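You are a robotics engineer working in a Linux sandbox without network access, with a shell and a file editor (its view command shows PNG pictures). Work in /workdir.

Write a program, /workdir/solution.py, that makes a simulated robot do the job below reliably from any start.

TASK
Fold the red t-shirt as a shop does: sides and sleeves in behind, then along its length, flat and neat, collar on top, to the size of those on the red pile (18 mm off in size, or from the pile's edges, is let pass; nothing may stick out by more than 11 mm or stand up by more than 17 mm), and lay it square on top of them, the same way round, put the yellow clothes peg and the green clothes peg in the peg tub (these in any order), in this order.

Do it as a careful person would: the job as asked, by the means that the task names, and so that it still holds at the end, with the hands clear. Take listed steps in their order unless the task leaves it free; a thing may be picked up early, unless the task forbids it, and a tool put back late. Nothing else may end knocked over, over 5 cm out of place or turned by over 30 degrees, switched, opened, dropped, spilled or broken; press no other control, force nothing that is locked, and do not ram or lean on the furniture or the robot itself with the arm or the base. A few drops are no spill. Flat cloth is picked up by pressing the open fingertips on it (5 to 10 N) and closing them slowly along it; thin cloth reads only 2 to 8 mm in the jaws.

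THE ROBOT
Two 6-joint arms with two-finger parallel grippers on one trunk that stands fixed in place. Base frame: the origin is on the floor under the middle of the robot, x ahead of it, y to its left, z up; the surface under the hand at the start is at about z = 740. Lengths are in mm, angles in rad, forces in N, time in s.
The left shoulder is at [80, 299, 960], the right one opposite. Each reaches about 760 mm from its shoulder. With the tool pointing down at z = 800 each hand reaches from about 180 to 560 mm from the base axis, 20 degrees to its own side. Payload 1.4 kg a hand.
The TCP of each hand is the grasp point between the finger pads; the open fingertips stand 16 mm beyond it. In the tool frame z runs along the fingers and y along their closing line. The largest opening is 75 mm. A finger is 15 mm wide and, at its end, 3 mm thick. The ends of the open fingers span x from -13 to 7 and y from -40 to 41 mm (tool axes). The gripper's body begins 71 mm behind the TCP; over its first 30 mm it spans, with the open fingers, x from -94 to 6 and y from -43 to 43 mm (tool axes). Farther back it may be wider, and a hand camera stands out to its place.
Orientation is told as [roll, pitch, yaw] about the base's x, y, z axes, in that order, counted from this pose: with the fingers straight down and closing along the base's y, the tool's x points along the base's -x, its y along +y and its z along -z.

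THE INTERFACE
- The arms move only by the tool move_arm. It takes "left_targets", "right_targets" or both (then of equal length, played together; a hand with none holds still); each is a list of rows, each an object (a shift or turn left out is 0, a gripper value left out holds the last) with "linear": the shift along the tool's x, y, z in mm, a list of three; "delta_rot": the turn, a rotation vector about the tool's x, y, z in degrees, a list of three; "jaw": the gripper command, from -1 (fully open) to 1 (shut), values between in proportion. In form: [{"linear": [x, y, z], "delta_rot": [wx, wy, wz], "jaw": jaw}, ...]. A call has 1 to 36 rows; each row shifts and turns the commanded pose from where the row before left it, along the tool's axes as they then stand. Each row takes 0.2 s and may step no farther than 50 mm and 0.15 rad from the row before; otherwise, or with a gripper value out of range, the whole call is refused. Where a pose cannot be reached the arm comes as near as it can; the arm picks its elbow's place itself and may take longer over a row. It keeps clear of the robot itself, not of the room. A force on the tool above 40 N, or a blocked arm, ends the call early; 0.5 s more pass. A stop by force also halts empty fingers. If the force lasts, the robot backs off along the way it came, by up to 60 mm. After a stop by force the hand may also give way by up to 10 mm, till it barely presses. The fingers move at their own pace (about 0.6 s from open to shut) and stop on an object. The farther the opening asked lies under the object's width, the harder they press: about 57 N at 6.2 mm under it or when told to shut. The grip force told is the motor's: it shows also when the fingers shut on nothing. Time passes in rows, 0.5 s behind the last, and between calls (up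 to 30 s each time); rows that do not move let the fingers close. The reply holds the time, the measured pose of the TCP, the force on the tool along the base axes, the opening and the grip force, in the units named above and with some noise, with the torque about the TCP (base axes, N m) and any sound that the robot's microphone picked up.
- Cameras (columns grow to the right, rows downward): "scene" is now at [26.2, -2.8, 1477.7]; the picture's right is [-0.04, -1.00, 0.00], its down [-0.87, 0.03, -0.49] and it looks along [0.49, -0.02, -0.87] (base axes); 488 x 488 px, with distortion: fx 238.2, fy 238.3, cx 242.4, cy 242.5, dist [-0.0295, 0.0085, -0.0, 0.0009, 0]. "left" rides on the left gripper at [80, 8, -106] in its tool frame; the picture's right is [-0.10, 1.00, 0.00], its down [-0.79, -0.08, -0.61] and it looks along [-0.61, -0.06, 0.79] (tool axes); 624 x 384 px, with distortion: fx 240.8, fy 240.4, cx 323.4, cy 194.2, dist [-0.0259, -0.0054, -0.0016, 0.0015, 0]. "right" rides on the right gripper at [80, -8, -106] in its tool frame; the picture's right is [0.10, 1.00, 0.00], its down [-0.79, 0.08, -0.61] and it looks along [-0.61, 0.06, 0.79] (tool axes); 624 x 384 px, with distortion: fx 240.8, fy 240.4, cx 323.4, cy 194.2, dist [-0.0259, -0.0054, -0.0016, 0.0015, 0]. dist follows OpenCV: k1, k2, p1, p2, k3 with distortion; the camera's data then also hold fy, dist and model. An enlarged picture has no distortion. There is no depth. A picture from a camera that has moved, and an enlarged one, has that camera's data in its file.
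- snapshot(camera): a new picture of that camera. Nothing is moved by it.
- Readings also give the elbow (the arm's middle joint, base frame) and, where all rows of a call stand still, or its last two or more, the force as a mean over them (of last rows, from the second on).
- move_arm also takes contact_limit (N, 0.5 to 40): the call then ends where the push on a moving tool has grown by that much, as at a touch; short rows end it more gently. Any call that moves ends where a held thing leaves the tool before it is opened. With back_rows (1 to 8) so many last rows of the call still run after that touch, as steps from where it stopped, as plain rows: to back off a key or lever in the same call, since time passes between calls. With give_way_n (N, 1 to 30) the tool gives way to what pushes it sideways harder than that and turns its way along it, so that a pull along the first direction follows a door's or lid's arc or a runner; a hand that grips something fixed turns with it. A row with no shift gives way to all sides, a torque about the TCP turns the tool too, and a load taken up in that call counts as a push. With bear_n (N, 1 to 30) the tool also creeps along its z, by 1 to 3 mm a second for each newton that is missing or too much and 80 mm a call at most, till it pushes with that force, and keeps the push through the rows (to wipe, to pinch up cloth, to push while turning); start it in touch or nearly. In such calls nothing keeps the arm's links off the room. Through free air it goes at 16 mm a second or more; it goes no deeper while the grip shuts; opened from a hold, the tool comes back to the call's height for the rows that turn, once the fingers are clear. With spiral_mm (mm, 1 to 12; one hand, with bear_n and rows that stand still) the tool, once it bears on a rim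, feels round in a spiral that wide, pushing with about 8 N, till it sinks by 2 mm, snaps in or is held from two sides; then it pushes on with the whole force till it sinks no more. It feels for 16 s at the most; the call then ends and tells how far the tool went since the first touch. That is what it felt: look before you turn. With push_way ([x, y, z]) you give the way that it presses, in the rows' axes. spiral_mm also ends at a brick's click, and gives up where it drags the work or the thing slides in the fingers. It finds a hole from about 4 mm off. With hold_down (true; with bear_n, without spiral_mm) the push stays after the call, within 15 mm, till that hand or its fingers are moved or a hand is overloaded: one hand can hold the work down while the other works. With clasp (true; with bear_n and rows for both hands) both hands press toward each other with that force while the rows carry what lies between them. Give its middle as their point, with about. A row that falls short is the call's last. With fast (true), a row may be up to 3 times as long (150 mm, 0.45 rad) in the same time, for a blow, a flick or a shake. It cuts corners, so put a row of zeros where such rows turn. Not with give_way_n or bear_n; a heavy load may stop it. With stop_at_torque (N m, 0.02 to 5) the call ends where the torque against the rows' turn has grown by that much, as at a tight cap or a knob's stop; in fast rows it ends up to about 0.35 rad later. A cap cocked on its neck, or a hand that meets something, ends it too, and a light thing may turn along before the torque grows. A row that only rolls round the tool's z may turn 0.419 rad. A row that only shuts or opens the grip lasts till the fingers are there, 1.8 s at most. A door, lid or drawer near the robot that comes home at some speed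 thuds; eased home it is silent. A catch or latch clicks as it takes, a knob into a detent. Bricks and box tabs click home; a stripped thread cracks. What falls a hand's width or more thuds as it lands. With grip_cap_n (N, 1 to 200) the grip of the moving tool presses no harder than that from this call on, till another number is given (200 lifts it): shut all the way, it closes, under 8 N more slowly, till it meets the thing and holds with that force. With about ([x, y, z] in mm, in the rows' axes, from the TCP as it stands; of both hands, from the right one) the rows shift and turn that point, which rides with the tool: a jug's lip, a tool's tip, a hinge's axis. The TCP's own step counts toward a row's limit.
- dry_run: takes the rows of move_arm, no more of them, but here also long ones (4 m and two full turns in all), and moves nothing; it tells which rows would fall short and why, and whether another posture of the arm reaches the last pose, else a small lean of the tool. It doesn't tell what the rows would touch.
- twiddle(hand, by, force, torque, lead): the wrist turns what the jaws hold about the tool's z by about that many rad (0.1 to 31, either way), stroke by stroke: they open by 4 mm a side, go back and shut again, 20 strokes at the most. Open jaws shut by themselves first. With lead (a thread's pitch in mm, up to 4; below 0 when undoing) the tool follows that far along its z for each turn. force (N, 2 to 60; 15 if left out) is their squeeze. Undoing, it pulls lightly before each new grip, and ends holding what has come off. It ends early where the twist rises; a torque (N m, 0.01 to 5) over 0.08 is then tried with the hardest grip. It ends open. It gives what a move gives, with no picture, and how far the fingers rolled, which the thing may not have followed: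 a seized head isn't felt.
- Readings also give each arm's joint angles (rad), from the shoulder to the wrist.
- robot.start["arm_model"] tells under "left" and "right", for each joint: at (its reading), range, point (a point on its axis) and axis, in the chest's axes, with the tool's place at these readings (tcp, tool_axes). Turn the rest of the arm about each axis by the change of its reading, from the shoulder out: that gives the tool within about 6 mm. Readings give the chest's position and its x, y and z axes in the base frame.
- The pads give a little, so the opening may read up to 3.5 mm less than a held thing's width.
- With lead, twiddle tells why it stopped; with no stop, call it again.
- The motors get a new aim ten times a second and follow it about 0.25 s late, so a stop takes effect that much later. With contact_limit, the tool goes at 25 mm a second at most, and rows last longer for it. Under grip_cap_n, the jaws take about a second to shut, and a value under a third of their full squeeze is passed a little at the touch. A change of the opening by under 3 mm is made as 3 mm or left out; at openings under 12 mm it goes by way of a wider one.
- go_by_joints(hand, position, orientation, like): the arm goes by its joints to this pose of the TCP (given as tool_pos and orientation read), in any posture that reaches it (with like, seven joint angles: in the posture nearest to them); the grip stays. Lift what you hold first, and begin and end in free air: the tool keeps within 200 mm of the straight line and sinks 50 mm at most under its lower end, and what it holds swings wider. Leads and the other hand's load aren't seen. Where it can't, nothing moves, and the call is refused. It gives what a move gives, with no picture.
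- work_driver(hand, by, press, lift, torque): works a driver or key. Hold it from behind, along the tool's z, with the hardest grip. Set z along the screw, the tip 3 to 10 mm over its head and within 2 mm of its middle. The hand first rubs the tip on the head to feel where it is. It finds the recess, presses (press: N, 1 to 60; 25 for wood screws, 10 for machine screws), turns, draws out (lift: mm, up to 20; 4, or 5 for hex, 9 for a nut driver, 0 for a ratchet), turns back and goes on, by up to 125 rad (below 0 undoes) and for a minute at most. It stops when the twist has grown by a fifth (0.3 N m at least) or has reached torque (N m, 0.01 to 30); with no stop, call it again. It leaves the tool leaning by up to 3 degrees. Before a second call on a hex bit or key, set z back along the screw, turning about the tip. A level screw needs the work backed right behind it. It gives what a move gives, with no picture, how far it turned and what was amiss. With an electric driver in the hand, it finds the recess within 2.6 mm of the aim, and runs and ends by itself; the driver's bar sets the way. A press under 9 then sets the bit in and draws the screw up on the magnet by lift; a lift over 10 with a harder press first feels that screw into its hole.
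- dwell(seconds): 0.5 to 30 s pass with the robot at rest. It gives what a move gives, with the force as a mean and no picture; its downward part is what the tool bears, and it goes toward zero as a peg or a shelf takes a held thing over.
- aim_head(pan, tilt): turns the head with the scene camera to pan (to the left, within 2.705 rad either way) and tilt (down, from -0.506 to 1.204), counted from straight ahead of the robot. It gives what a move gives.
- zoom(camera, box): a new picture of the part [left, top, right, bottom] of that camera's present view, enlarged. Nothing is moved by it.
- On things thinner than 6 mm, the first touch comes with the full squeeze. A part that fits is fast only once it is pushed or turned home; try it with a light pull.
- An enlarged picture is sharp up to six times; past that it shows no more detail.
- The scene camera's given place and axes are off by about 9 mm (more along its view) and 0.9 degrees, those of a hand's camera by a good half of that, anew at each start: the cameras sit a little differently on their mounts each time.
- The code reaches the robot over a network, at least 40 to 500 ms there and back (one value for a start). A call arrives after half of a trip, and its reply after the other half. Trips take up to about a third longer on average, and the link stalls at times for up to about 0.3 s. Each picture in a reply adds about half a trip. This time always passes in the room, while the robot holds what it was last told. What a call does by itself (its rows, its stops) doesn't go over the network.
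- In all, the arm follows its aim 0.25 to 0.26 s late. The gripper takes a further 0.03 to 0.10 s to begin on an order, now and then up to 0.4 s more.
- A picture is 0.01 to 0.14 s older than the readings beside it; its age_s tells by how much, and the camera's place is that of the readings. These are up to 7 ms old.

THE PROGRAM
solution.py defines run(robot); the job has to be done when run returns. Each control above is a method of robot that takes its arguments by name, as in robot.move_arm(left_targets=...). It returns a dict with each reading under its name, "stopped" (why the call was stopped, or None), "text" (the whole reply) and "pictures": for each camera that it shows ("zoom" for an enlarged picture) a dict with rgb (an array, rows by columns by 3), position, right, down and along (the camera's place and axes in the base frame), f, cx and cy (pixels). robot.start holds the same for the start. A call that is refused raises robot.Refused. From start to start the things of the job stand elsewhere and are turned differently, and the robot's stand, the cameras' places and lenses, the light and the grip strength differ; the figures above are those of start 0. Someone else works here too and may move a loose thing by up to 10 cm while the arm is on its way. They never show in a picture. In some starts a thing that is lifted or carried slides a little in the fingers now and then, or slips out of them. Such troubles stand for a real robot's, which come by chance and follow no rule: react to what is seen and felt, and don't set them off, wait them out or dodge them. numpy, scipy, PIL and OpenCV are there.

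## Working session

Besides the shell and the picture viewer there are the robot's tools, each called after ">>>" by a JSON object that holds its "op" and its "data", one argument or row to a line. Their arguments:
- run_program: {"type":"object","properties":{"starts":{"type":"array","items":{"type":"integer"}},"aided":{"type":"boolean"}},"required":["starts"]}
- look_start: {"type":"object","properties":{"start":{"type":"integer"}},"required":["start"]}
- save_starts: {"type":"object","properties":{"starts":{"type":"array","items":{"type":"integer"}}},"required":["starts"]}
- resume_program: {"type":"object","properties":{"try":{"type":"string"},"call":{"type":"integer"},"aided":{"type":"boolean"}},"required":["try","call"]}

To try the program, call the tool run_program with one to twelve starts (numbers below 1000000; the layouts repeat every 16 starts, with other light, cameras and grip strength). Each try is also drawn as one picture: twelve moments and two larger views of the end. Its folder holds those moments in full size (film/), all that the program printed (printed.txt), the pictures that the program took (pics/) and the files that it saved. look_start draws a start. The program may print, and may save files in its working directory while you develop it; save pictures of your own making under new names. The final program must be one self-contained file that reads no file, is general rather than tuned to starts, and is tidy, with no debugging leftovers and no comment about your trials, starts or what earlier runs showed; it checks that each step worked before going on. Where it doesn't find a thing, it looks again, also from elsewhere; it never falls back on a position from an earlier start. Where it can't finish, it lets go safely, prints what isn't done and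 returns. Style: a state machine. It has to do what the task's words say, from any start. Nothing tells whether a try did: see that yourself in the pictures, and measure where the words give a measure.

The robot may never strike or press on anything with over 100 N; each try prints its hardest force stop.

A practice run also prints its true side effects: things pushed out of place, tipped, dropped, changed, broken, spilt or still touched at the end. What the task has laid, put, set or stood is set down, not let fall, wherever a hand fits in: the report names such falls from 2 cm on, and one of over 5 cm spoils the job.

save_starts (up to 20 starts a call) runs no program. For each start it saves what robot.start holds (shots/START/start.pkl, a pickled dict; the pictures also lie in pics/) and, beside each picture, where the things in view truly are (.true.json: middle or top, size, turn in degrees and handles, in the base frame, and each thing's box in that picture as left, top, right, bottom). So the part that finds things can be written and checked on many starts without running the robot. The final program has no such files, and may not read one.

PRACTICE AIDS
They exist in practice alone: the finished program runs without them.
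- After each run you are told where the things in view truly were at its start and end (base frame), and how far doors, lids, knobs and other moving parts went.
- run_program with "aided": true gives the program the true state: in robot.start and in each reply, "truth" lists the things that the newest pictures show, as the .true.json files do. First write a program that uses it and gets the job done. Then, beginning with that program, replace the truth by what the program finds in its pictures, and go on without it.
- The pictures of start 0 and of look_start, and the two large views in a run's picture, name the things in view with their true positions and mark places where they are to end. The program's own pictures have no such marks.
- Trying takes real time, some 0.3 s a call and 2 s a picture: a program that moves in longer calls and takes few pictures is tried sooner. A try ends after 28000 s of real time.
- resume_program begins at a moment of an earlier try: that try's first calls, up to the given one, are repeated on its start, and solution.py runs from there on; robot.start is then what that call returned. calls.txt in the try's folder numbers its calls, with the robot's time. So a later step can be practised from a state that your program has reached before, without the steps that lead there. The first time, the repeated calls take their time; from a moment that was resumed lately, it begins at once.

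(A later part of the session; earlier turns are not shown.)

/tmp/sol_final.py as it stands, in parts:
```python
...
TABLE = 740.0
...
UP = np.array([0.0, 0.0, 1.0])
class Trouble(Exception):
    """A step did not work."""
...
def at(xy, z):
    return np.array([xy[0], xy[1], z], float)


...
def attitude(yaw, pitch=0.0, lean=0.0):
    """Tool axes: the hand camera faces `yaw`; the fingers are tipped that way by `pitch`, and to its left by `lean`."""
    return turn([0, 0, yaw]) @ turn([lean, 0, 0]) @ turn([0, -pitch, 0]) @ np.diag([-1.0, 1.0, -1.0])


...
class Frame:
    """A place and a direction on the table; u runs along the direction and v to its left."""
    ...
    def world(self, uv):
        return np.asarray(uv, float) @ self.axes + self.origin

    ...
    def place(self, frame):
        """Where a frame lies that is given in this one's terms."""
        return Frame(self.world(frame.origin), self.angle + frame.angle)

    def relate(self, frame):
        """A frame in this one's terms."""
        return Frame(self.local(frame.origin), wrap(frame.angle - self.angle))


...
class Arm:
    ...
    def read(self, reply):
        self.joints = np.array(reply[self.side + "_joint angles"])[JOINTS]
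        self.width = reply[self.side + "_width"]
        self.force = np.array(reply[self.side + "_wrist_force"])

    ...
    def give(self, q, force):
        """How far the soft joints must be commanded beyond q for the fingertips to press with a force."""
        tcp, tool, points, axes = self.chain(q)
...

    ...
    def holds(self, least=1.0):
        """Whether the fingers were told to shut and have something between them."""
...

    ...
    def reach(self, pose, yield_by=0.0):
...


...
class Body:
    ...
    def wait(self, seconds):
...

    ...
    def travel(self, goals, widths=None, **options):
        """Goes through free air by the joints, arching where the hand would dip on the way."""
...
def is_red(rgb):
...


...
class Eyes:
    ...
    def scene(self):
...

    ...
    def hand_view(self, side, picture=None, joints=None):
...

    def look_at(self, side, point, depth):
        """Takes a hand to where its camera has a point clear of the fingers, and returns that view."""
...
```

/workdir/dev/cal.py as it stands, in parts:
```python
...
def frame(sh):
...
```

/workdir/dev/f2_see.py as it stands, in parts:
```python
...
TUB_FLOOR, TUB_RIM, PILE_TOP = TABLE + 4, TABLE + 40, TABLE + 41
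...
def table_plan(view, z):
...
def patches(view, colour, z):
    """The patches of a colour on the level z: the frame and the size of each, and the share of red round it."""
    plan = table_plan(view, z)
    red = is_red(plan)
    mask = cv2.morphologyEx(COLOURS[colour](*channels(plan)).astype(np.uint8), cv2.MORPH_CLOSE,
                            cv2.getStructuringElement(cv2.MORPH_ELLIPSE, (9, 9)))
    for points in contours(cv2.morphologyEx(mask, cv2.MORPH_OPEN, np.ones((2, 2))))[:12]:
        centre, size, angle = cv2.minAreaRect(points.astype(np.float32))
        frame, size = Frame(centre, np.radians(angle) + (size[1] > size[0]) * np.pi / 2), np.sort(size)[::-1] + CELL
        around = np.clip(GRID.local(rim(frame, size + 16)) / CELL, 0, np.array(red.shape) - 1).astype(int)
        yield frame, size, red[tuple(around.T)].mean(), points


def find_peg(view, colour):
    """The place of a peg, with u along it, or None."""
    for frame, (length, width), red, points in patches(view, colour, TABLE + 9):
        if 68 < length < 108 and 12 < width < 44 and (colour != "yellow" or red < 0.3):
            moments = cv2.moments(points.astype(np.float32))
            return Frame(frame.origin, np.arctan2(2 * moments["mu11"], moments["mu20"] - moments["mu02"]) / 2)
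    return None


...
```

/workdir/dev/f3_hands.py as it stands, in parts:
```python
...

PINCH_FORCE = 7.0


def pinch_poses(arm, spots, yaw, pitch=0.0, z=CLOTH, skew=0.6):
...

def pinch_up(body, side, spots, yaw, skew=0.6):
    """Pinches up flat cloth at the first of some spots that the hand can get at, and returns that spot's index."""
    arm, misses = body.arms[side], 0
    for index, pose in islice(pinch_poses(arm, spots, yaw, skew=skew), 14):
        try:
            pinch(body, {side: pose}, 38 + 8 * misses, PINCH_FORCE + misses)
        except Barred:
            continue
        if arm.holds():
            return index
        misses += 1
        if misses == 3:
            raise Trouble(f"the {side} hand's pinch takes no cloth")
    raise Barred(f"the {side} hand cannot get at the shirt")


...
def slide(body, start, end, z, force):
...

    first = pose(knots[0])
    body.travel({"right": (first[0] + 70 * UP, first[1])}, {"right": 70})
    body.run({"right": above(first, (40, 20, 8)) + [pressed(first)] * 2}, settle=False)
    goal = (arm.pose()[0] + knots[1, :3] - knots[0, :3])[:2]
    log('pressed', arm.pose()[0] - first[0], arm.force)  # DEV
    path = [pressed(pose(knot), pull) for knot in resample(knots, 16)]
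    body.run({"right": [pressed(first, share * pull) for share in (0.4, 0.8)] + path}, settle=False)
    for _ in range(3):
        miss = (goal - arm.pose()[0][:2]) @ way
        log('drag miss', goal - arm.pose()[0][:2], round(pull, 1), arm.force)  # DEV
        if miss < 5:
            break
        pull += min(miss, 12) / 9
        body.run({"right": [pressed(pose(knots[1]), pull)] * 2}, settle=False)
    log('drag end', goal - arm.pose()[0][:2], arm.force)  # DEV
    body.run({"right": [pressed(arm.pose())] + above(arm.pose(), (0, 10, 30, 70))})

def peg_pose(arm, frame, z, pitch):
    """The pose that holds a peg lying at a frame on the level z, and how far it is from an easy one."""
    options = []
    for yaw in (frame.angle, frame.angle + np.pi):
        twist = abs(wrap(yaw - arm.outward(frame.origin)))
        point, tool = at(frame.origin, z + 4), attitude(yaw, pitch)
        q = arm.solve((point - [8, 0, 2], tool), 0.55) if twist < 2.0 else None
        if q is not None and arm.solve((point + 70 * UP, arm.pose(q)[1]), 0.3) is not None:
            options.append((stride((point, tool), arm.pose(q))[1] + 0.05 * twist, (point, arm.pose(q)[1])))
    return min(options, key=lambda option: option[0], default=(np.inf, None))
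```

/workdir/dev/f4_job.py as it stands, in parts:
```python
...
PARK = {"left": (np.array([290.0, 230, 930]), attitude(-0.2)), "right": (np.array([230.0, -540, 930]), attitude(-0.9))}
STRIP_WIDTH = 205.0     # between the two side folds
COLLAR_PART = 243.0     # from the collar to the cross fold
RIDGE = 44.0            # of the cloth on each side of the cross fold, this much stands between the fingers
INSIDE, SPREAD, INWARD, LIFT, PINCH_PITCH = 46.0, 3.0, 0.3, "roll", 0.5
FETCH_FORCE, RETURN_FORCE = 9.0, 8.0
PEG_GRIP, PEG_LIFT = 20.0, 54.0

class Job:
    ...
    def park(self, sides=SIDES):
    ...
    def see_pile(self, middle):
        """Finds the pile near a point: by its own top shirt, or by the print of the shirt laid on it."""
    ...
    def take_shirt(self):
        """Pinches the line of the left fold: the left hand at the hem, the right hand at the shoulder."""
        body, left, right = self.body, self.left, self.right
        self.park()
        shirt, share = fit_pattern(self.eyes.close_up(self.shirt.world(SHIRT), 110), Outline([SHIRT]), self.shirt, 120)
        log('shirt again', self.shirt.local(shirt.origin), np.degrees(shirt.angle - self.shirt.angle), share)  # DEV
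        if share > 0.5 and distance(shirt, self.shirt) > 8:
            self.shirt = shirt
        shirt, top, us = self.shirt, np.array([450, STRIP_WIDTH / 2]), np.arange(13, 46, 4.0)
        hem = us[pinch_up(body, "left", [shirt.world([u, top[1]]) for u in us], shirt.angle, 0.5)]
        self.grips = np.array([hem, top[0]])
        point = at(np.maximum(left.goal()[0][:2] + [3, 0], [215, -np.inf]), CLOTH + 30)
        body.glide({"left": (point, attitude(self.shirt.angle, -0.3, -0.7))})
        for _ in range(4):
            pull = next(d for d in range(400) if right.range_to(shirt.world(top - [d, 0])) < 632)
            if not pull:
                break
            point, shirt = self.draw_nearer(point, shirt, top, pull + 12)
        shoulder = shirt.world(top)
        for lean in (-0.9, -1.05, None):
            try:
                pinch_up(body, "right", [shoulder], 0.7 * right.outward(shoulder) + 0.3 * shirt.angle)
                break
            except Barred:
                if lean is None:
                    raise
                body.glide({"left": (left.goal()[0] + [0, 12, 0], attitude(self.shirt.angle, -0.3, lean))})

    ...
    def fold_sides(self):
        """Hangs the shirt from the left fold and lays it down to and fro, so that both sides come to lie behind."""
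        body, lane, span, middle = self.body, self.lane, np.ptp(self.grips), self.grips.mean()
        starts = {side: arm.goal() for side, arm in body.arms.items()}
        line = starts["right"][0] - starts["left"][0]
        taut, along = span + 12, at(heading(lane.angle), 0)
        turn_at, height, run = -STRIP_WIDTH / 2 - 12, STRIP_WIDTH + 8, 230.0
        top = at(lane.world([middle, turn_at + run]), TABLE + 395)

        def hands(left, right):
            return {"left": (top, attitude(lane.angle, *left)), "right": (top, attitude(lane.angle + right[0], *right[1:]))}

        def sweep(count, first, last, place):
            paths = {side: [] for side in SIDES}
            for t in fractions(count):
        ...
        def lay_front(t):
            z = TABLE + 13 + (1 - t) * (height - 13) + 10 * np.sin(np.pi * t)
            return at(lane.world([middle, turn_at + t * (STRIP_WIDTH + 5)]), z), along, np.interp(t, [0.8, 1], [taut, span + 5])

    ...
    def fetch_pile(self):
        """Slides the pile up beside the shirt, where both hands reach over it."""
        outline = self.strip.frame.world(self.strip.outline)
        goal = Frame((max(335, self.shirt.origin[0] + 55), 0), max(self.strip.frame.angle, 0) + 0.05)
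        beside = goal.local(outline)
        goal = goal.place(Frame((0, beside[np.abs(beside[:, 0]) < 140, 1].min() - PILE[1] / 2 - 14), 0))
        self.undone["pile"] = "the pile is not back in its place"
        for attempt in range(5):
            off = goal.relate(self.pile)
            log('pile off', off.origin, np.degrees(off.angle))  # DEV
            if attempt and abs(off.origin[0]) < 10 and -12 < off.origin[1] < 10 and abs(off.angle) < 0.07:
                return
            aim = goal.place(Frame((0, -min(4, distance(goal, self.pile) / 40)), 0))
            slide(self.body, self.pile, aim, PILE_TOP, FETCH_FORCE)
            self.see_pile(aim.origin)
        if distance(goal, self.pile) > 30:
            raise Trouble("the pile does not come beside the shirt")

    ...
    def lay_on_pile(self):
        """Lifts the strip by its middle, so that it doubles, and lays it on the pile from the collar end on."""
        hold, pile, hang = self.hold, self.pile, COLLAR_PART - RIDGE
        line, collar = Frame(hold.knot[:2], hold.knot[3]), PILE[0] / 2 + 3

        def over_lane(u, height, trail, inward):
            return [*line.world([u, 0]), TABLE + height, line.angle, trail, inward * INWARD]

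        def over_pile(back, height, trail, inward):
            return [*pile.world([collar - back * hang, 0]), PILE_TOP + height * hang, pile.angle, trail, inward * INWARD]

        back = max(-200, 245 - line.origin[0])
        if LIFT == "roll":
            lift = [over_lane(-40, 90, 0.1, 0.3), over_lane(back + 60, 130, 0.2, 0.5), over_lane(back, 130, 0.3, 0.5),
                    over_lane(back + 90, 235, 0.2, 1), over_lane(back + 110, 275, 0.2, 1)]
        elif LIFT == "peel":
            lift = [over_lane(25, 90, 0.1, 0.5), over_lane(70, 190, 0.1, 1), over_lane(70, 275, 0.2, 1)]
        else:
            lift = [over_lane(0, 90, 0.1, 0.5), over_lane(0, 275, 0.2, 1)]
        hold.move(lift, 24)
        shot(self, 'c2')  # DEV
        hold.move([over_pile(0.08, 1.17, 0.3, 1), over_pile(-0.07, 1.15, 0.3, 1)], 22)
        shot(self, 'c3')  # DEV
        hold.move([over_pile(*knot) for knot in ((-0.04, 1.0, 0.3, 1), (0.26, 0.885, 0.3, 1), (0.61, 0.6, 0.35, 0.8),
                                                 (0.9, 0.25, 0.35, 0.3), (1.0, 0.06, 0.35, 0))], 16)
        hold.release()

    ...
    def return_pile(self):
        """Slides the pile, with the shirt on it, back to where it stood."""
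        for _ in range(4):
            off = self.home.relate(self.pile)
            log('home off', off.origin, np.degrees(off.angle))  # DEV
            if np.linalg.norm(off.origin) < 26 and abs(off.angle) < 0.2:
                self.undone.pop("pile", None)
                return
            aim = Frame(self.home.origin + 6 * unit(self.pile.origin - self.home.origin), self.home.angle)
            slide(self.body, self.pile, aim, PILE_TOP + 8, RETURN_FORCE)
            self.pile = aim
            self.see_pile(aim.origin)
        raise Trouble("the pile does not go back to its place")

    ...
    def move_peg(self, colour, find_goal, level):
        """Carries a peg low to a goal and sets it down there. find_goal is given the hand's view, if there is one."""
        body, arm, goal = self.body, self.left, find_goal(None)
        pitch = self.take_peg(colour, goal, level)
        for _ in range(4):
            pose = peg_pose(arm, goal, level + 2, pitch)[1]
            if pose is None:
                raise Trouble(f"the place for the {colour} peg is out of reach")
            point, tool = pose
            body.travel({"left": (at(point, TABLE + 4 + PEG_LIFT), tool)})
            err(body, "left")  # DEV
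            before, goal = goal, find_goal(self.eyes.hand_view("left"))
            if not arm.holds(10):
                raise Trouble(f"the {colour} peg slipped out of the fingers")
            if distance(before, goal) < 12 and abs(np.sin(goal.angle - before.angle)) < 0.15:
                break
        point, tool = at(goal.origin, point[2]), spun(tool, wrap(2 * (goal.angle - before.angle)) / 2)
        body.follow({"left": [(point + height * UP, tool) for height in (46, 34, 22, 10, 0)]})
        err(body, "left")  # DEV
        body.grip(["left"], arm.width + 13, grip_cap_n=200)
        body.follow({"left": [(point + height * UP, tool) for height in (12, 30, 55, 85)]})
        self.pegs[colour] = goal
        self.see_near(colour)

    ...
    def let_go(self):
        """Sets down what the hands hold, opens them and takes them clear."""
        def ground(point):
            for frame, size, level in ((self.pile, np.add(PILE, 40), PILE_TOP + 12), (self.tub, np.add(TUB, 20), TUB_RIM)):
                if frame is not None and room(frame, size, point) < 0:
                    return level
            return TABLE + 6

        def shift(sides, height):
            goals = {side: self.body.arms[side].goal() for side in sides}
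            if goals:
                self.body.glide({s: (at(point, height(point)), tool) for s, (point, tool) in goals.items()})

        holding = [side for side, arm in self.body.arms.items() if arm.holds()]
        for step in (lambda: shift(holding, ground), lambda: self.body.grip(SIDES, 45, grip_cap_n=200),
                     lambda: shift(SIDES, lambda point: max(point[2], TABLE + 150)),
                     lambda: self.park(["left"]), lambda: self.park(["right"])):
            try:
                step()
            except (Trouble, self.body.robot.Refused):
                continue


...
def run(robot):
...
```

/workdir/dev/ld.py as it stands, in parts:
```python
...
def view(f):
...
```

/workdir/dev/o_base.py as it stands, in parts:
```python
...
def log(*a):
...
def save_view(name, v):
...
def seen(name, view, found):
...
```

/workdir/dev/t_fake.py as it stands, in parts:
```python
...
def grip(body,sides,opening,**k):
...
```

View /tmp/a.png

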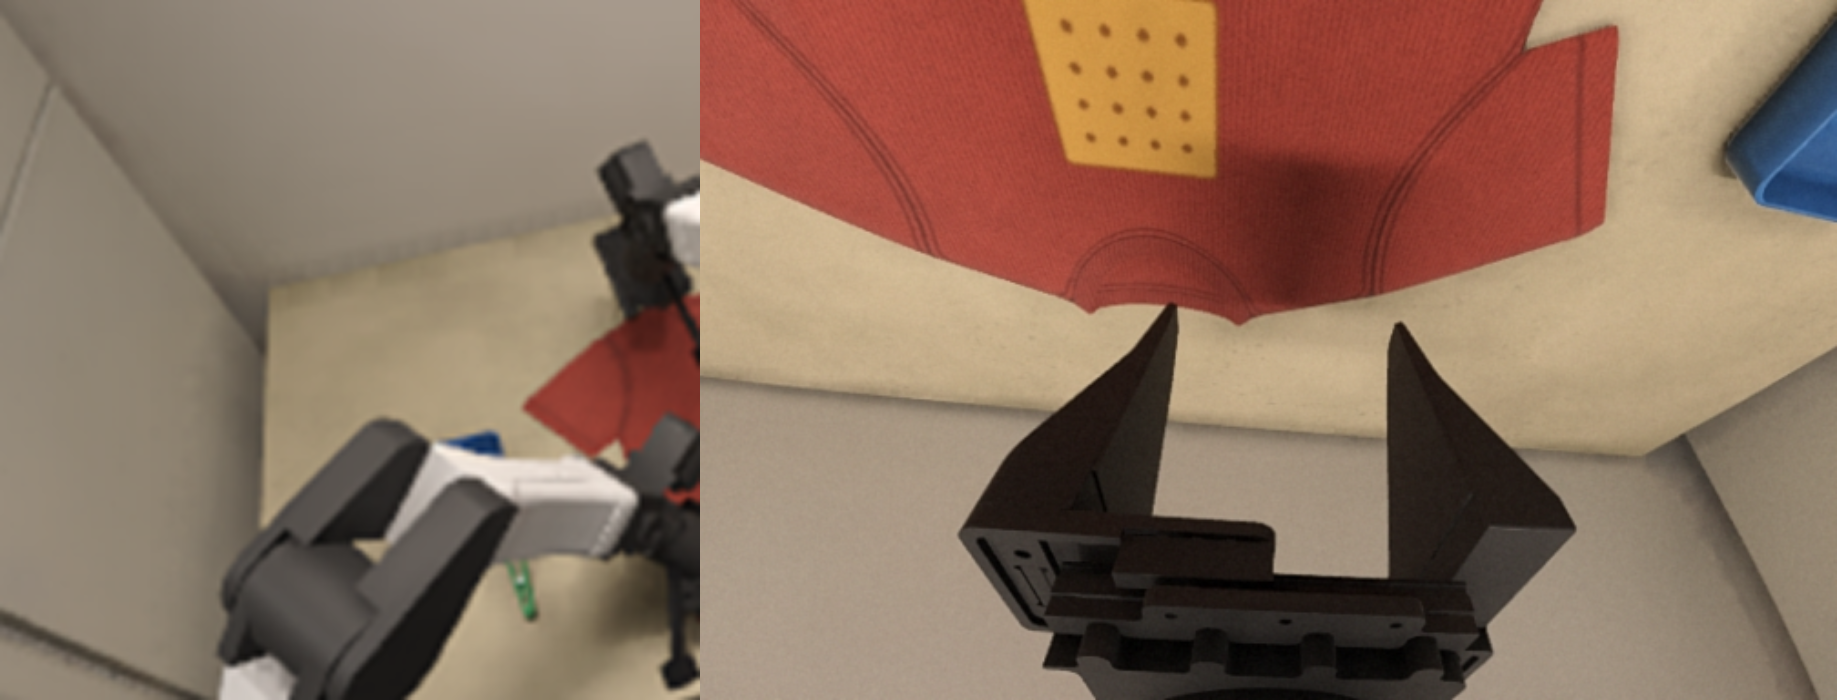

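```bash
cd /workdir/dev; cp -r . /tmp/dev_031 2>/dev/null; mkdir -p old/v031; cp f?_*.py o_*.py old/v031/; python3 - <<'E'
import re
def sub(f,a,b,n=1):
    t=open(f).read(); assert t.count(a)>=1,(f,a); assert n!=1 or t.count(a)==1,(f,a,t.count(a)); open(f,'w').write(t.replace(a,b))
# --- seeing
sub('f2_see.py','''    """The patches of a colour on the level z: the frame and the size of each, and the share of red round it."""
    plan = table_plan(view, z)
    red = is_red(plan)
''','''    """The patches of a colour on the level z: the frame, size and outline of each, and the share of red round it.

    What lies outside the picture counts as red.
    """
    plan = table_plan(view, z)
    red = is_red(plan) | ~plan.any(axis=2)
''')
sub('f2_see.py','''if 68 < length < 108 and 12 < width < 44 and (colour != "yellow" or red < 0.3):''',
'''steep = np.linalg.norm(frame.origin - view.place[:2]) < 2.5 * (view.place[2] - TABLE)
        if steep and 68 < length < 108 and 12 < width < 44 and (colour != "yellow" or red < 0.35):''')
# --- hands
sub('f3_hands.py','''        if arm.holds():
            return index
        misses += 1
''','''        if arm.holds(RIDGE_THICKNESS if misses < 2 else 1):
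            return index
        body.grip([side], 38)
        misses += 1
''')
sub('f3_hands.py','PINCH_FORCE = 7.0\n','PINCH_FORCE = 7.0\nRIDGE_THICKNESS = 2.3   # a ridge of one layer reads more than this in the jaws, a single sheet less\n')
sub('f3_hands.py','yaw, skew=0.6):\n    """Pinches up flat','yaw, skew=0.6):\n    """Pinches up flat')
sub('f3_hands.py','point, tool = at(frame.origin, z + 4), attitude(yaw, pitch)','point, tool = at(frame.origin, z + 6 * abs(np.sin(pitch))), attitude(yaw, pitch)')
# --- job
sub('f4_job.py','STRIP_WIDTH = 205.0 ','STRIP_WIDTH = 213.0 ')
sub('f4_job.py','COLLAR_PART = 243.0 ','COLLAR_PART = 238.0 ')
sub('f4_job.py','INSIDE, SPREAD, INWARD, LIFT, PINCH_PITCH = 46.0, 3.0, 0.3, "roll", 0.5','INSIDE, SPREAD, INWARD, LIFT, PINCH_PITCH = 48.0, 3.0, 0.0, "roll", 0.5\nTAUT, HEIGHT, TRAVEL = 12, 215, 228')
sub('f4_job.py','PEG_GRIP, PEG_LIFT = 20.0, 54.0','PEG_GRIP, PEG_LIFT = 28.0, 56.0')
sub('f4_job.py','shirt.angle, 0.5)]','shirt.angle, 0.9)]')
sub('f4_job.py','taut, along = span + 12,','taut, along = span + TAUT,')
sub('f4_job.py','turn_at, height, run = -STRIP_WIDTH / 2 - 12, STRIP_WIDTH + 8, 230.0','turn_at, height, run = STRIP_WIDTH / 2 - 7 - TRAVEL, HEIGHT, 230.0')
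sub('f4_job.py','turn_at + t * (STRIP_WIDTH + 5)]','turn_at + t * TRAVEL]')
sub('f4_job.py','''        self.undone["pile"] = "the pile is not back in its place"
''','''        if "pile" not in self.undone:
            self.see_pile(self.pile.origin)
            self.home, self.undone["pile"] = self.pile, "the pile is not back in its place"
''')
sub('f4_job.py','''        hold, pile, hang = self.hold, self.pile, COLLAR_PART - RIDGE
''','''        hold, pile, hang = self.hold, self.pile.place(Frame((0, 5), 0.05)), COLLAR_PART - RIDGE
''')
sub('f4_job.py','(0.9, 0.25, 0.35, 0.3), (1.0, 0.06, 0.35, 0))','(0.92, 0.25, 0.35, 0.3), (1.04, 0.06, 0.35, 0))')
sub('f4_job.py','''        for _ in range(4):
            off = self.home.relate(self.pile)''','''        for _ in range(3):
            off = self.home.relate(self.pile)''')
sub('f4_job.py','< 26 and abs(off.angle) < 0.2:','< 33 and abs(off.angle) < 0.42:')
sub('f4_job.py','''        raise Trouble("the pile does not go back to its place")''','''        raise Trouble("the pile does not go back to its place")''')
sub('f4_job.py','at(point, TABLE + 4 + PEG_LIFT)','at(point, TABLE + 2 + PEG_LIFT)')
sub('f4_job.py','''        holding = [side for side, arm in self.body.arms.items() if arm.holds()]
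''','''        self.body.wait(0.6)
        holding = [side for side, arm in self.body.arms.items() if arm.holds()]
''')
E
grep -n "home off" ../runs/031_start*/log.txt | cut -c1-100; grep -h -A3 "TROUBLE put_pegs" ../runs/031_start*/log.txt | grep TROUBLE | cut -c1-160
```

```text
../runs/031_start0/log.txt:184:home off [ -3.2 226. ] 6.397527864281793
../runs/031_start0/log.txt:195:home off [ 7.5 13.4] 1.4277860429927143
../runs/031_start1/log.txt:161:home off [ 21.5 262.1] -2.164911253518092
../runs/031_start1/log.txt:172:home off [10.6  5.5] -2.1649112535180666
../runs/031_start12/log.txt:195:home off [-300.3  231.3] 11.89730732646166
../runs/031_start12/log.txt:206:home off [-4.3 20.9] 15.167799880172579
../runs/031_start12/log.txt:217:home off [-2.6 20.9] 13.046698500778055
../runs/031_start12/log.txt:228:home off [-2.1 20. ] 12.678244521285867
../runs/031_start12/log.txt:254:home off [-0.8 18.8] 11.987967421676508
../runs/031_start12/log.txt:265:home off [6.2 8. ] 3.857870986129594
../runs/031_start15/log.txt:172:home off [-11.7 172.9] -0.9089931952602897
../runs/031_start15/log.txt:183:home off [ 4.2 12.6] -0.9089931952602897
../runs/031_start2/log.txt:184:home off [-103.1  360.8] 4.2841015132896905
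../runs/031_start2/log.txt:195:home off [5.5 9.1] 1.8681698116295384
../runs/031_start3/log.txt:186:home off [-58.1 329. ] 2.033769591272869
../runs/031_start3/log.txt:199:home off [ 8.4 11.5] -0.0873317881216549
../runs/031_start5/log.txt:206:home off [-234.2  289.4] 22.779109482947224
../runs/031_start5/log.txt:217:home off [8.9 5.2] 4.134285931769213
../runs/031_start6/log.txt:161:home off [-71.2 341.9] 2.012208923824249
../runs/031_start6/log.txt:176:home off [ 3.2 10.8] -1.5439739375038508
../runs/031_start7/log.txt:196:home off [-53.3 264.7] 13.85004616253714
../runs/031_start7/log.txt:207:home off [15.1 16.1] 3.98423195355278
../runs/031_start8/log.txt:172:home off [ 3.5 96.2] 2.8563540311831104
../runs/031_start8/log.txt:183:home off [5.6 9.9] 2.856354031183085
../runs/031_start9/log.txt:172:home off [ 16.2 146.9] -9.830994640302256
../runs/031_start9/log.txt:183:home off [ 4.5 12.4] -1.3447075232978623
TROUBLE put_pegs the yellow peg is not in the fingers
TROUBLE put_pegs stopped in row 5 (left hand): the held thing left the tool; the commanded pose is now the measured one
TROUBLE put_pegs the yellow peg is out of reach
TROUBLE put_pegs the yellow peg is out of reach
TROUBLE put_pegs the yellow peg is out of reach
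TROUBLE put_pegs the yellow peg is out of reach
```

```bash
cd /workdir/dev; cat > o_var.py <<'E'

ORDER = [2, 4, 5, 12, 8, 1, 10, 11, 13, 14, 0, 3, 6, 7, 9, 15]
def setup(job):
    v = ORDER.index(job.lay) if job.lay in ORDER else 0
    a, b, c = [(1,0,0),(0,1,1),(1,1,0),(0,0,1),(1,0,1),(1,1,1),(0,0,0),(0,1,0),(1,0,1),(1,1,0),(0,1,1),(0,0,0)][v % 12]
    globals().update(TAUT=[12, 24][a], HEIGHT=[215, 218][b], TRAVEL=[228, 240][b], LIFT=['roll', 'straight'][c], SPREAD=[3.0, 7.0][(a + b + c) % 2])
    log('VARIANT', job.lay, 'taut', TAUT, 'travel', TRAVEL, LIFT, 'spread', SPREAD)
def top(job, name):
    t = job.body.robot.seen.get('red t-shirt'); log('TOP', name, t and t['top_z'])
def side(job, name):
    try:
        yaw = job.pile.angle - np.pi / 2
        job.body.travel({'left': (at(job.pile.world([0, 190]), 850), attitude(yaw + 0.15, 1.15))})
        save_view(name, job.eyes.hand_view('left')); top(job, name)
    except Barred as e: log('side barred', e)
def pat(job):
    body, arm = job.body, job.right
    for v in (-50, 50):
        point, tool = at(job.pile.world([-100, v]), PILE_TOP + 8), attitude(job.pile.angle, -0.2)
        body.travel({'right': (point + 70 * UP, tool)}, {'right': 70})
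        q = arm.reach((point, tool), 0.5); q = q + arm.give(q, -6 * UP)
        up = [arm.reach((point + h * UP, tool), 0.5) for h in (45, 25, 10)]
        body.run({'right': up + [q, q, q] + up[::-1] + [arm.reach((point + 70 * UP, tool), 0.5)]})
def after(job, state):
    if state == 'check_shirt':
        log('TRUTH', job.body.robot.seen.get('red t-shirt'), job.body.robot.piles)
        side(job, 'side1')
        if job.lay % 2 == 0:
            pat(job); job.park(['right']); save_view('side2', job.eyes.hand_view('left')); job.eyes.scene(); top(job, 'patted')
        job.park(['left'])
    if state == 'return_pile':
        v = job.eyes.look_at('right', at(job.pile.origin, 790), 260); save_view('close', v)
        log('FINAL', job.body.robot.seen.get('red t-shirt'), job.body.robot.piles); top(job, 'end')
E
cd ..; python3 dev/mk.py o_var; cd dev; cat t_fake.py | head -70; time python3 t_fake.py 4 12 2>&1 | tail -20
```

```text
import sys; sys.path.insert(0,'/workdir/dev')
from fake import *
from layouts import PILE
import clear, clear2
PILE.update({3:(403,-647,1),10:(340,-651,16)})
RAD=np.array([45,45,47,43,22,14,13,15.]); BP=np.array([55.6,17,17,1,1,13.6,184,876,70,62,0,470])
os.makedirs('/tmp/f',exist_ok=True); os.chdir('/tmp/f'); open('log.txt','w')
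m=load(); del sys.modules['sol']
class F(Fake):
    def move_arm(s,**k):
        n=max(len(k.get(h+'_targets',[])) for h in s.A); G=[]
        for i in range(n):
            r=Fake.move_arm(s,**{a:v[i:i+1] for a,v in k.items() if a.endswith('targets')}); s.r['time_s']-=0.5
            q={h:np.array(r[h+'_joint angles'])[m.JOINTS] for h in s.A}
            G.append(min([clear.gap(s.A,q['left'],q['right'],RAD,True)]+[(lambda g:(g[0]+8,h+' '+g[1],g[2]))(clear2.bodygap(s.A[h],q[h],BP,True)) for h in s.A])+(i,))
            B=s.A['left'].bulk(q['left']); fr=(B[:,1]+B[:,3]-W['fridge'])[B[:,0]+B[:,3]>270].max(initial=-99)
            if fr>-20: G.append((-fr,'fridge','',i))
        s.r['time_s']+=0.5
        for h in s.A:
            if s.r[h+'_width']<=3: s.r[h+'_width']=18 if W.get('peg') else 6.5
        g=min(G); fr=sys._getframe(1); names=[]
        while fr:
            if fr.f_code.co_filename.endswith('solution.py') and fr.f_code.co_name not in ('g','send','run','follow'): names.append(f'{fr.f_code.co_name}:{fr.f_lineno}')
            fr=fr.f_back
        if g[0]<LIM: print('   gap',round(g[0]),*g[1:],n,*names)
        return dict(s.r)
LIM=float(os.environ.get('LIM',9)); W={}
fr=lambda t:m.Frame(t['centre'],np.radians(t['yaw']))
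slide0,grip0=m.slide,m.Body.grip
def slide(body,a,b,*k): slide0(body,a,b,*k); W['pile']=b
def grip(body,sides,opening,**k):
    if k.get('grip_cap_n')==m.PEG_GRIP:
        p=body.arms['left'].goal()[0]; W['peg']=min(m.PEGS,key=lambda c:np.linalg.norm(W[c].origin-p[:2]))
    elif W.get('peg'):
        p,R=body.arms['left'].goal(); W[W.pop('peg')]=m.Frame(p,m.facing(R)[0])
    return grip0(body,sides,opening,**k)
m.slide,m.Body.grip=slide,grip; m.save_view=lambda *a:0
for s in map(int,sys.argv[1:]):
    st=pickle.load(open(f'/workdir/shots/{s}/start.pkl','rb'))
    T={}
    for f in glob.glob(f'/workdir/shots/{s}/pics/*.true.json'):
        for t in json.load(open(f))['things']: T[t['name']]=t
    p=PILE.get(s,(420,-660,0)); T['red t-shirt'].setdefault('top_z',0); T['folded red t-shirt']=dict(name='folded red t-shirt',centre=[p[0],p[1],771],yaw=p[2]-90)
    st['truth']=list(T.values())+[dict(name='folded red t-shirt',centre=[p[0],p[1],750],yaw=p[2]-90)]; t=T['red t-shirt']; hem=np.array(t['own_corners'])[:2,:2].mean(0)
    W.clear(); W.update(pile=m.Frame(p,np.radians(p[2])),fridge=T['peg tub']['centre'][1]+260,**{c:fr(T[c+' clothes peg']) for c in m.PEGS})
    m.find_flat_shirt=lambda v: m.Frame(hem,m.bearing(np.array(t['neck'][:2])-hem))
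    m.Eyes.fit_arms=lambda self,shots,shirt:(shirt,0); m.Eyes.fit_scene=lambda *a:0; m.Eyes.fit_mount=lambda *a:0
    m.survey_poses=lambda *a:[]
    m.fit_pattern=lambda v,o,g,*a:(g,1)
    m.find_pile=lambda *a:W['pile']; m.find_tub=lambda v:fr(T['peg tub']); m.find_peg=lambda v,c:W[c]
    m.find_print=lambda *a:W['pile'].place(m.Frame((-35,0),0))
    def outline(view,z,pile=None):
        job=m.JOB[0]
        if z>760: return m.rim(W['pile'],m.PILE)
        P=m.Outline([m.SHIRT]).points; P[:,1]=np.clip(P[:,1],-101,101)
        return job.lane.world(P+[0,3])
    m.cloth_outline=outline
    try: print(s); m.run(F(m,st))
    except Exception as e:
        import traceback; print(s,traceback.format_exc()[-500:])
4
t 183.69999999999862 undone []
12
t 201.89999999999776 undone []
real	0m6.571s
user	0m6.563s
sys	0m0.141s
```

```bash
cd /workdir/dev; sed -i 's/-101,101/-105,105/' t_fake.py; python3 t_fake.py 0 1 2 3 4 5 6 7 8 9 10 11 12 13 14 15 2>&1 | tail -50; grep -c barred /tmp/f/log.txt; grep barred /tmp/f/log.txt | head
```

```text
0
t 175.79999999999905 undone []
1
t 158.89999999999984 undone []
2
t 196.89999999999804 undone []
3
t 180.29999999999885 undone []
4
t 183.69999999999862 undone []
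5
t 191.59999999999823 undone []
6
   gap -3 left cam plate 5 8 take_peg:1413 move_peg:1423 put_pegs:1470
   gap 1 left cam plate 0 1 grip:416 take_peg:1414 move_peg:1423 put_pegs:1470
t 182.1999999999987 undone []
7
t 177.69999999999894 undone []
8
t 176.799999999999 undone []
9
t 172.2999999999991 undone []
10
   gap 6 left cam plate 5 8 take_peg:1413 move_peg:1423 put_pegs:1470
t 180.99999999999875 undone []
11
t 188.69999999999837 undone []
12
t 201.49999999999778 undone []
13
t 180.89999999999878 undone []
14
t 164.09999999999954 undone []
15
t 172.09999999999906 undone []
0
```

>>> {"op": "run_program", "data": {
  "starts": [34,52,37,44,40,33,58,43,45,46,32,38],
  "aided": true
}}

```text
start 34: the program ran to its end; ended at 396 s after 260 calls; force stops 0; side effects: none; picture: runs/032_start34/film.png
truly, at the start (base frame, mm): red t-shirt middle [507.0, -250.0, 742.0], its own corners (two of the hem, then the upper outer ends) [[242.0, -75.0, 742.0], [253.0, -439.0, 743.0], [641.0, -521.0, 742.0], [626.0, 28.0, 742.0]], the middle of its top edge [731.0, -244.0, 742.0], 100% lying open; yellow clothes peg middle [382.0, 193.0, 748.0], turned 110.0 degrees; tub top [485.0, 140.0, 744.0], turned -90.0 degrees; green clothes peg middle [364.0, -13.0, 748.0], turned -179.0 degrees; peg tub middle [485.0, 140.0, 760.0], turned -90.0 degrees
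truly, at the end (base frame, mm): red t-shirt middle [444.0, -663.0, 792.0], its own corners (two of the hem, then the upper outer ends) [[559.0, -606.0, 789.0], [567.0, -730.0, 794.0], [500.0, -678.0, 789.0], [487.0, -697.0, 792.0]], the middle of its top edge [564.0, -666.0, 786.0], 28% lying open; yellow clothes peg middle [471.0, 142.0, 752.0], turned 92.0 degrees; tub top [491.0, 140.0, 744.0], turned -90.0 degrees; green clothes peg middle [503.0, 150.0, 752.0], turned 94.0 degrees; peg tub middle [491.0, 140.0, 760.0], turned -90.0 degrees; folded red t-shirt middle [457.0, -680.0, 750.0], turned -93.0 degrees
t 395.6 undone []

start 52: the program ran to its end; ended at 328 s after 241 calls; force stops 0; side effects: none; picture: runs/032_start52/film.png
truly, at the start (base frame, mm): red t-shirt middle [494.0, -295.0, 742.0], its own corners (two of the hem, then the upper outer ends) [[234.0, -113.0, 742.0], [234.0, -477.0, 743.0], [621.0, -569.0, 743.0], [621.0, -21.0, 743.0]], the middle of its top edge [718.0, -295.0, 742.0], 100% lying open; yellow clothes peg middle [322.0, 144.0, 748.0], turned -77.0 degrees; tub top [485.0, 90.0, 744.0], turned -90.0 degrees; green clothes peg middle [310.0, 54.0, 748.0], turned -146.0 degrees; peg tub middle [485.0, 90.0, 760.0], turned -90.0 degrees
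truly, at the end (base frame, mm): red t-shirt middle [353.0, -703.0, 792.0], its own corners (two of the hem, then the upper outer ends) [[475.0, -665.0, 787.0], [456.0, -748.0, 793.0], [413.0, -701.0, 789.0], [389.0, -727.0, 801.0]], the middle of its top edge [468.0, -689.0, 792.0], 29% lying open; yellow clothes peg middle [469.0, 90.0, 752.0], turned -92.0 degrees; tub top [486.0, 90.0, 744.0], turned -91.0 degrees; green clothes peg middle [502.0, 93.0, 752.0], turned 92.0 degrees; folded red t-shirt middle [363.0, -748.0, 750.0], turned -95.0 degrees; peg tub middle [486.0, 90.0, 760.0], turned -91.0 degrees
t 328.0 undone []

start 37: the program ran to its end; ended at 353 s after 263 calls; force stops 0; side effects: none; picture: runs/032_start37/film.png
truly, at the start (base frame, mm): red t-shirt middle [524.0, -289.0, 742.0], its own corners (two of the hem, then the upper outer ends) [[270.0, -99.0, 742.0], [259.0, -464.0, 743.0], [642.0, -567.0, 743.0], [659.0, -19.0, 742.0]], the middle of its top edge [748.0, -296.0, 742.0], 100% lying open; yellow clothes peg middle [337.0, 168.0, 748.0], turned -113.0 degrees; tub top [535.0, 90.0, 744.0], turned -90.0 degrees; green clothes peg middle [391.0, 12.0, 748.0], turned 108.0 degrees; peg tub middle [535.0, 90.0, 760.0], turned -90.0 degrees
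truly, at the end (base frame, mm): red t-shirt middle [453.0, -670.0, 794.0], its own corners (two of the hem, then the upper outer ends) [[614.0, -616.0, 785.0], [516.0, -792.0, 785.0], [515.0, -676.0, 796.0], [482.0, -696.0, 793.0]], the middle of its top edge [567.0, -691.0, 788.0], 30% lying open; yellow clothes peg middle [521.0, 91.0, 752.0], turned -88.0 degrees; tub top [534.0, 90.0, 744.0], turned -90.0 degrees; green clothes peg middle [553.0, 91.0, 752.0], turned -94.0 degrees; folded red t-shirt middle [464.0, -671.0, 771.0], turned -107.0 degrees; folded red t-shirt middle [460.0, -681.0, 750.0], turned -110.0 degrees; peg tub middle [534.0, 90.0, 760.0], turned -90.0 degrees
t 352.9 undone []

start 44: the program ran to its end; ended at 411 s after 272 calls; force stops 0; side effects: none; picture: runs/032_start44/film.png
truly, at the start (base frame, mm): red t-shirt middle [544.0, -195.0, 742.0], its own corners (two of the hem, then the upper outer ends) [[284.0, -13.0, 742.0], [284.0, -377.0, 743.0], [671.0, -470.0, 743.0], [671.0, 79.0, 743.0]], the middle of its top edge [768.0, -195.0, 742.0], 100% lying open; yellow clothes peg middle [299.0, 234.0, 748.0], turned 112.0 degrees; tub top [486.0, 226.0, 744.0], turned 57.0 degrees; green clothes peg middle [440.0, 34.0, 748.0], turned 178.0 degrees; peg tub middle [486.0, 226.0, 760.0], turned 57.0 degrees
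truly, at the end (base frame, mm): red t-shirt middle [584.0, -576.0, 792.0], its own corners (two of the hem, then the upper outer ends) [[718.0, -512.0, 788.0], [690.0, -645.0, 791.0], [642.0, -568.0, 787.0], [617.0, -606.0, 792.0]], the middle of its top edge [698.0, -567.0, 790.0], 29% lying open; yellow clothes peg middle [468.0, 237.0, 752.0], turned -123.0 degrees; tub top [485.0, 226.0, 744.0], turned 57.0 degrees; green clothes peg middle [497.0, 214.0, 752.0], turned -123.0 degrees; peg tub middle [485.0, 226.0, 760.0], turned 57.0 degrees; folded red t-shirt middle [588.0, -582.0, 771.0], turned -93.0 degrees; folded red t-shirt middle [586.0, -594.0, 750.0], turned -96.0 degrees
t 411.0 undone []

start 40: the program ran to its end; ended at 325 s after 254 calls; force stops 0; side effects: none; picture: runs/032_start40/film.png
truly, at the start (base frame, mm): red t-shirt middle [494.0, -95.0, 742.0], its own corners (two of the hem, then the upper outer ends) [[234.0, 87.0, 742.0], [234.0, -277.0, 743.0], [621.0, -370.0, 743.0], [621.0, 179.0, 743.0]], the middle of its top edge [718.0, -95.0, 742.0], 100% lying open; yellow clothes peg middle [362.0, 314.0, 748.0], turned 3.0 degrees; tub top [485.0, 290.0, 744.0], turned -90.0 degrees; green clothes peg middle [265.0, 125.0, 748.0], turned 168.0 degrees; peg tub middle [485.0, 290.0, 760.0], turned -90.0 degrees; folded red t-shirt middle [361.0, -420.0, 771.0], turned -88.0 degrees; folded red t-shirt middle [359.0, -427.0, 750.0], turned -91.0 degrees
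truly, at the end (base frame, mm): red t-shirt middle [361.0, -406.0, 792.0], its own corners (two of the hem, then the upper outer ends) [[492.0, -333.0, 788.0], [470.0, -453.0, 788.0], [411.0, -384.0, 788.0], [411.0, -421.0, 796.0]], the middle of its top edge [479.0, -406.0, 788.0], 29% lying open; yellow clothes peg middle [472.0, 295.0, 752.0], turned -90.0 degrees; tub top [492.0, 290.0, 744.0], turned -90.0 degrees; green clothes peg middle [504.0, 291.0, 752.0], turned 91.0 degrees; folded red t-shirt middle [365.0, -416.0, 771.0], turned -89.0 degrees; folded red t-shirt middle [363.0, -425.0, 750.0], turned -91.0 degrees; peg tub middle [492.0, 290.0, 760.0], turned -90.0 degrees
t 324.8 undone []

start 33: the program ran to its end; ended at 280 s after 230 calls; force stops 0; side effects: none; picture: runs/032_start33/film.png
truly, at the start (base frame, mm): red t-shirt middle [448.0, -185.0, 742.0], its own corners (two of the hem, then the upper outer ends) [[186.0, -6.0, 742.0], [191.0, -371.0, 743.0], [579.0, -457.0, 742.0], [571.0, 91.0, 742.0]], the middle of its top edge [672.0, -182.0, 742.0], 100% lying open; yellow clothes peg middle [345.0, 145.0, 748.0], turned -109.0 degrees; tub top [435.0, 190.0, 744.0], turned -90.0 degrees; green clothes peg middle [238.0, 128.0, 748.0], turned 124.0 degrees; peg tub middle [435.0, 190.0, 760.0], turned -90.0 degrees
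truly, at the end (base frame, mm): red t-shirt middle [353.0, -573.0, 793.0], its own corners (two of the hem, then the upper outer ends) [[469.0, -531.0, 789.0], [464.0, -617.0, 788.0], [413.0, -576.0, 798.0], [406.0, -591.0, 797.0]], the middle of its top edge [467.0, -556.0, 787.0], 28% lying open; yellow clothes peg middle [416.0, 192.0, 752.0], turned -90.0 degrees; tub top [437.0, 187.0, 744.0], turned -90.0 degrees; green clothes peg middle [451.0, 188.0, 752.0], turned 85.0 degrees; folded red t-shirt middle [367.0, -576.0, 771.0], turned -86.0 degrees; folded red t-shirt middle [368.0, -585.0, 750.0], turned -88.0 degrees; peg tub middle [437.0, 187.0, 760.0], turned -90.0 degrees
t 279.8 undone []

start 58: the program ran to its end; ended at 302 s after 238 calls; force stops 0; side effects: none; picture: runs/032_start58/film.png
truly, at the start (base frame, mm): red t-shirt middle [444.0, -245.0, 742.0], its own corners (two of the hem, then the upper outer ends) [[184.0, -63.0, 742.0], [184.0, -427.0, 743.0], [571.0, -520.0, 743.0], [571.0, 29.0, 743.0]], the middle of its top edge [668.0, -245.0, 742.0], 100% lying open; yellow clothes peg middle [241.0, 176.0, 748.0], turned 33.0 degrees; tub top [435.0, 140.0, 744.0], turned -90.0 degrees; green clothes peg middle [301.0, 75.0, 748.0], turned -15.0 degrees; peg tub middle [435.0, 140.0, 760.0], turned -90.0 degrees
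truly, at the end (base frame, mm): red t-shirt middle [350.0, -649.0, 793.0], its own corners (two of the hem, then the upper outer ends) [[462.0, -563.0, 783.0], [472.0, -665.0, 794.0], [411.0, -630.0, 796.0], [391.0, -666.0, 798.0]], the middle of its top edge [456.0, -611.0, 792.0], 29% lying open; yellow clothes peg middle [416.0, 144.0, 752.0], turned -90.0 degrees; tub top [435.0, 140.0, 744.0], turned -90.0 degrees; green clothes peg middle [451.0, 149.0, 752.0], turned -89.0 degrees; folded red t-shirt middle [355.0, -641.0, 771.0], turned -75.0 degrees; peg tub middle [435.0, 140.0, 760.0], turned -90.0 degrees; folded red t-shirt middle [357.0, -644.0, 750.0], turned -77.0 degrees
t 301.5 undone []

start 43: the program ran to its end; ended at 355 s after 272 calls; force stops 0; side effects: none; picture: runs/032_start43/film.png
truly, at the start (base frame, mm): red t-shirt middle [494.0, -245.0, 742.0], its own corners (two of the hem, then the upper outer ends) [[234.0, -63.0, 742.0], [234.0, -427.0, 743.0], [621.0, -520.0, 743.0], [621.0, 29.0, 743.0]], the middle of its top edge [718.0, -245.0, 742.0], 100% lying open; yellow clothes peg middle [349.0, 176.0, 748.0], turned -128.0 degrees; tub top [485.0, 140.0, 744.0], turned -90.0 degrees; green clothes peg middle [269.0, 12.0, 748.0], turned 141.0 degrees; peg tub middle [485.0, 140.0, 760.0], turned -90.0 degrees
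truly, at the end (base frame, mm): red t-shirt middle [480.0, -645.0, 793.0], its own corners (two of the hem, then the upper outer ends) [[594.0, -574.0, 782.0], [591.0, -695.0, 794.0], [539.0, -639.0, 793.0], [518.0, -672.0, 797.0]], the middle of its top edge [594.0, -606.0, 795.0], 29% lying open; yellow clothes peg middle [467.0, 146.0, 752.0], turned 88.0 degrees; tub top [484.0, 140.0, 744.0], turned -90.0 degrees; green clothes peg middle [499.0, 145.0, 752.0], turned 90.0 degrees; peg tub middle [484.0, 140.0, 760.0], turned -90.0 degrees; folded red t-shirt middle [487.0, -650.0, 771.0], turned -83.0 degrees; folded red t-shirt middle [490.0, -654.0, 750.0], turned -86.0 degrees
put_pegs: stopped in row 16 (left hand): the held thing left the tool; the commanded pose is now the measured one
t 354.6 undone []

start 45: the program ran to its end; ended at 335 s after 248 calls; force stops 0; side effects: none; picture: runs/032_start45/film.png
truly, at the start (base frame, mm): red t-shirt middle [494.0, -245.0, 742.0], its own corners (two of the hem, then the upper outer ends) [[234.0, -63.0, 742.0], [234.0, -427.0, 743.0], [621.0, -520.0, 743.0], [621.0, 29.0, 743.0]], the middle of its top edge [718.0, -245.0, 742.0], 100% lying open; yellow clothes peg middle [330.0, 168.0, 748.0], turned -107.0 degrees; tub top [485.0, 140.0, 744.0], turned -90.0 degrees; green clothes peg middle [379.0, 36.0, 748.0], turned -4.0 degrees; peg tub middle [485.0, 140.0, 760.0], turned -90.0 degrees
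truly, at the end (base frame, mm): red t-shirt middle [398.0, -582.0, 794.0], its own corners (two of the hem, then the upper outer ends) [[531.0, -547.0, 789.0], [507.0, -628.0, 790.0], [439.0, -618.0, 791.0], [433.0, -631.0, 803.0]], the middle of its top edge [506.0, -617.0, 794.0], 27% lying open; yellow clothes peg middle [467.0, 146.0, 752.0], turned -89.0 degrees; tub top [485.0, 140.0, 744.0], turned -90.0 degrees; green clothes peg middle [501.0, 147.0, 752.0], turned -90.0 degrees; folded red t-shirt middle [408.0, -581.0, 771.0], turned -98.0 degrees; folded red t-shirt middle [406.0, -602.0, 750.0], turned -100.0 degrees; peg tub middle [485.0, 140.0, 760.0], turned -90.0 degrees
t 334.6 undone []

start 46: the program ran to its end; ended at 208 s after 164 calls; force stops 0; side effects: none; picture: runs/032_start46/film.png
truly, at the start (base frame, mm): red t-shirt middle [452.0, -103.0, 742.0], its own corners (two of the hem, then the upper outer ends) [[196.0, 84.0, 742.0], [189.0, -281.0, 743.0], [573.0, -380.0, 743.0], [584.0, 169.0, 742.0]], the middle of its top edge [676.0, -108.0, 742.0], 100% lying open; yellow clothes peg middle [323.0, 427.0, 748.0], turned -7.0 degrees; tub top [435.0, 290.0, 744.0], turned -90.0 degrees; green clothes peg middle [373.0, 141.0, 748.0], turned -29.0 degrees; peg tub middle [435.0, 290.0, 760.0], turned -90.0 degrees
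truly, at the end (base frame, mm): red t-shirt middle [452.0, -103.0, 742.0], its own corners (two of the hem, then the upper outer ends) [[196.0, 84.0, 742.0], [189.0, -281.0, 743.0], [573.0, -380.0, 743.0], [584.0, 169.0, 742.0]], the middle of its top edge [676.0, -108.0, 742.0], 100% lying open; yellow clothes peg middle [323.0, 427.0, 748.0], turned -7.0 degrees; tub top [435.0, 290.0, 744.0], turned -90.0 degrees; green clothes peg middle [373.0, 141.0, 748.0], turned -29.0 degrees; folded red t-shirt middle [362.0, -510.0, 771.0], turned -84.0 degrees; folded red t-shirt middle [365.0, -514.0, 750.0], turned -87.0 degrees; peg tub middle [435.0, 290.0, 760.0], turned -90.0 degrees
survey: the yellow peg is not to be seen
survey: the yellow peg is not to be seen
t 207.8 undone ['shirt', 'green', 'yellow']

start 32: the program ran to its end; ended at 346 s after 265 calls; force stops 0; side effects: none; picture: runs/032_start32/film.png
truly, at the start (base frame, mm): red t-shirt middle [457.0, -104.0, 742.0], its own corners (two of the hem, then the upper outer ends) [[197.0, 78.0, 742.0], [197.0, -286.0, 743.0], [584.0, -378.0, 742.0], [584.0, 170.0, 742.0]], the middle of its top edge [681.0, -104.0, 742.0], 100% lying open; yellow clothes peg middle [304.0, 363.0, 748.0], turned 162.0 degrees; tub top [435.0, 290.0, 744.0], turned -90.0 degrees; green clothes peg middle [339.0, 225.0, 748.0], turned -67.0 degrees; peg tub middle [435.0, 290.0, 760.0], turned -90.0 degrees
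truly, at the end (base frame, mm): red t-shirt middle [360.0, -516.0, 793.0], its own corners (two of the hem, then the upper outer ends) [[474.0, -467.0, 789.0], [471.0, -585.0, 788.0], [439.0, -524.0, 790.0], [405.0, -536.0, 793.0]], the middle of its top edge [477.0, -504.0, 786.0], 30% lying open; yellow clothes peg middle [412.0, 292.0, 752.0], turned 88.0 degrees; tub top [433.0, 290.0, 744.0], turned -90.0 degrees; green clothes peg middle [446.0, 293.0, 752.0], turned -87.0 degrees; folded red t-shirt middle [368.0, -535.0, 750.0], turned -94.0 degrees; peg tub middle [433.0, 290.0, 760.0], turned -90.0 degrees
t 345.5 undone []

start 38: the program ran to its end; ended at 358 s after 240 calls; force stops 0; side effects: none; picture: runs/032_start38/film.png
truly, at the start (base frame, mm): red t-shirt middle [444.0, -245.0, 742.0], its own corners (two of the hem, then the upper outer ends) [[184.0, -63.0, 742.0], [184.0, -427.0, 743.0], [571.0, -520.0, 743.0], [571.0, 29.0, 743.0]], the middle of its top edge [668.0, -245.0, 742.0], 100% lying open; yellow clothes peg middle [217.0, 217.0, 748.0], turned -1.0 degrees; tub top [435.0, 140.0, 744.0], turned -90.0 degrees; green clothes peg middle [281.0, 74.0, 748.0], turned 4.0 degrees; peg tub middle [435.0, 140.0, 760.0], turned -90.0 degrees
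truly, at the end (base frame, mm): red t-shirt middle [423.0, -649.0, 792.0], its own corners (two of the hem, then the upper outer ends) [[569.0, -567.0, 789.0], [544.0, -689.0, 788.0], [469.0, -623.0, 787.0], [457.0, -681.0, 798.0]], the middle of its top edge [534.0, -655.0, 788.0], 28% lying open; yellow clothes peg middle [417.0, 144.0, 752.0], turned -92.0 degrees; tub top [436.0, 139.0, 744.0], turned -91.0 degrees; green clothes peg middle [450.0, 145.0, 752.0], turned -90.0 degrees; peg tub middle [436.0, 139.0, 760.0], turned -91.0 degrees; folded red t-shirt middle [437.0, -662.0, 750.0], turned -92.0 degrees
t 357.4 undone []
```

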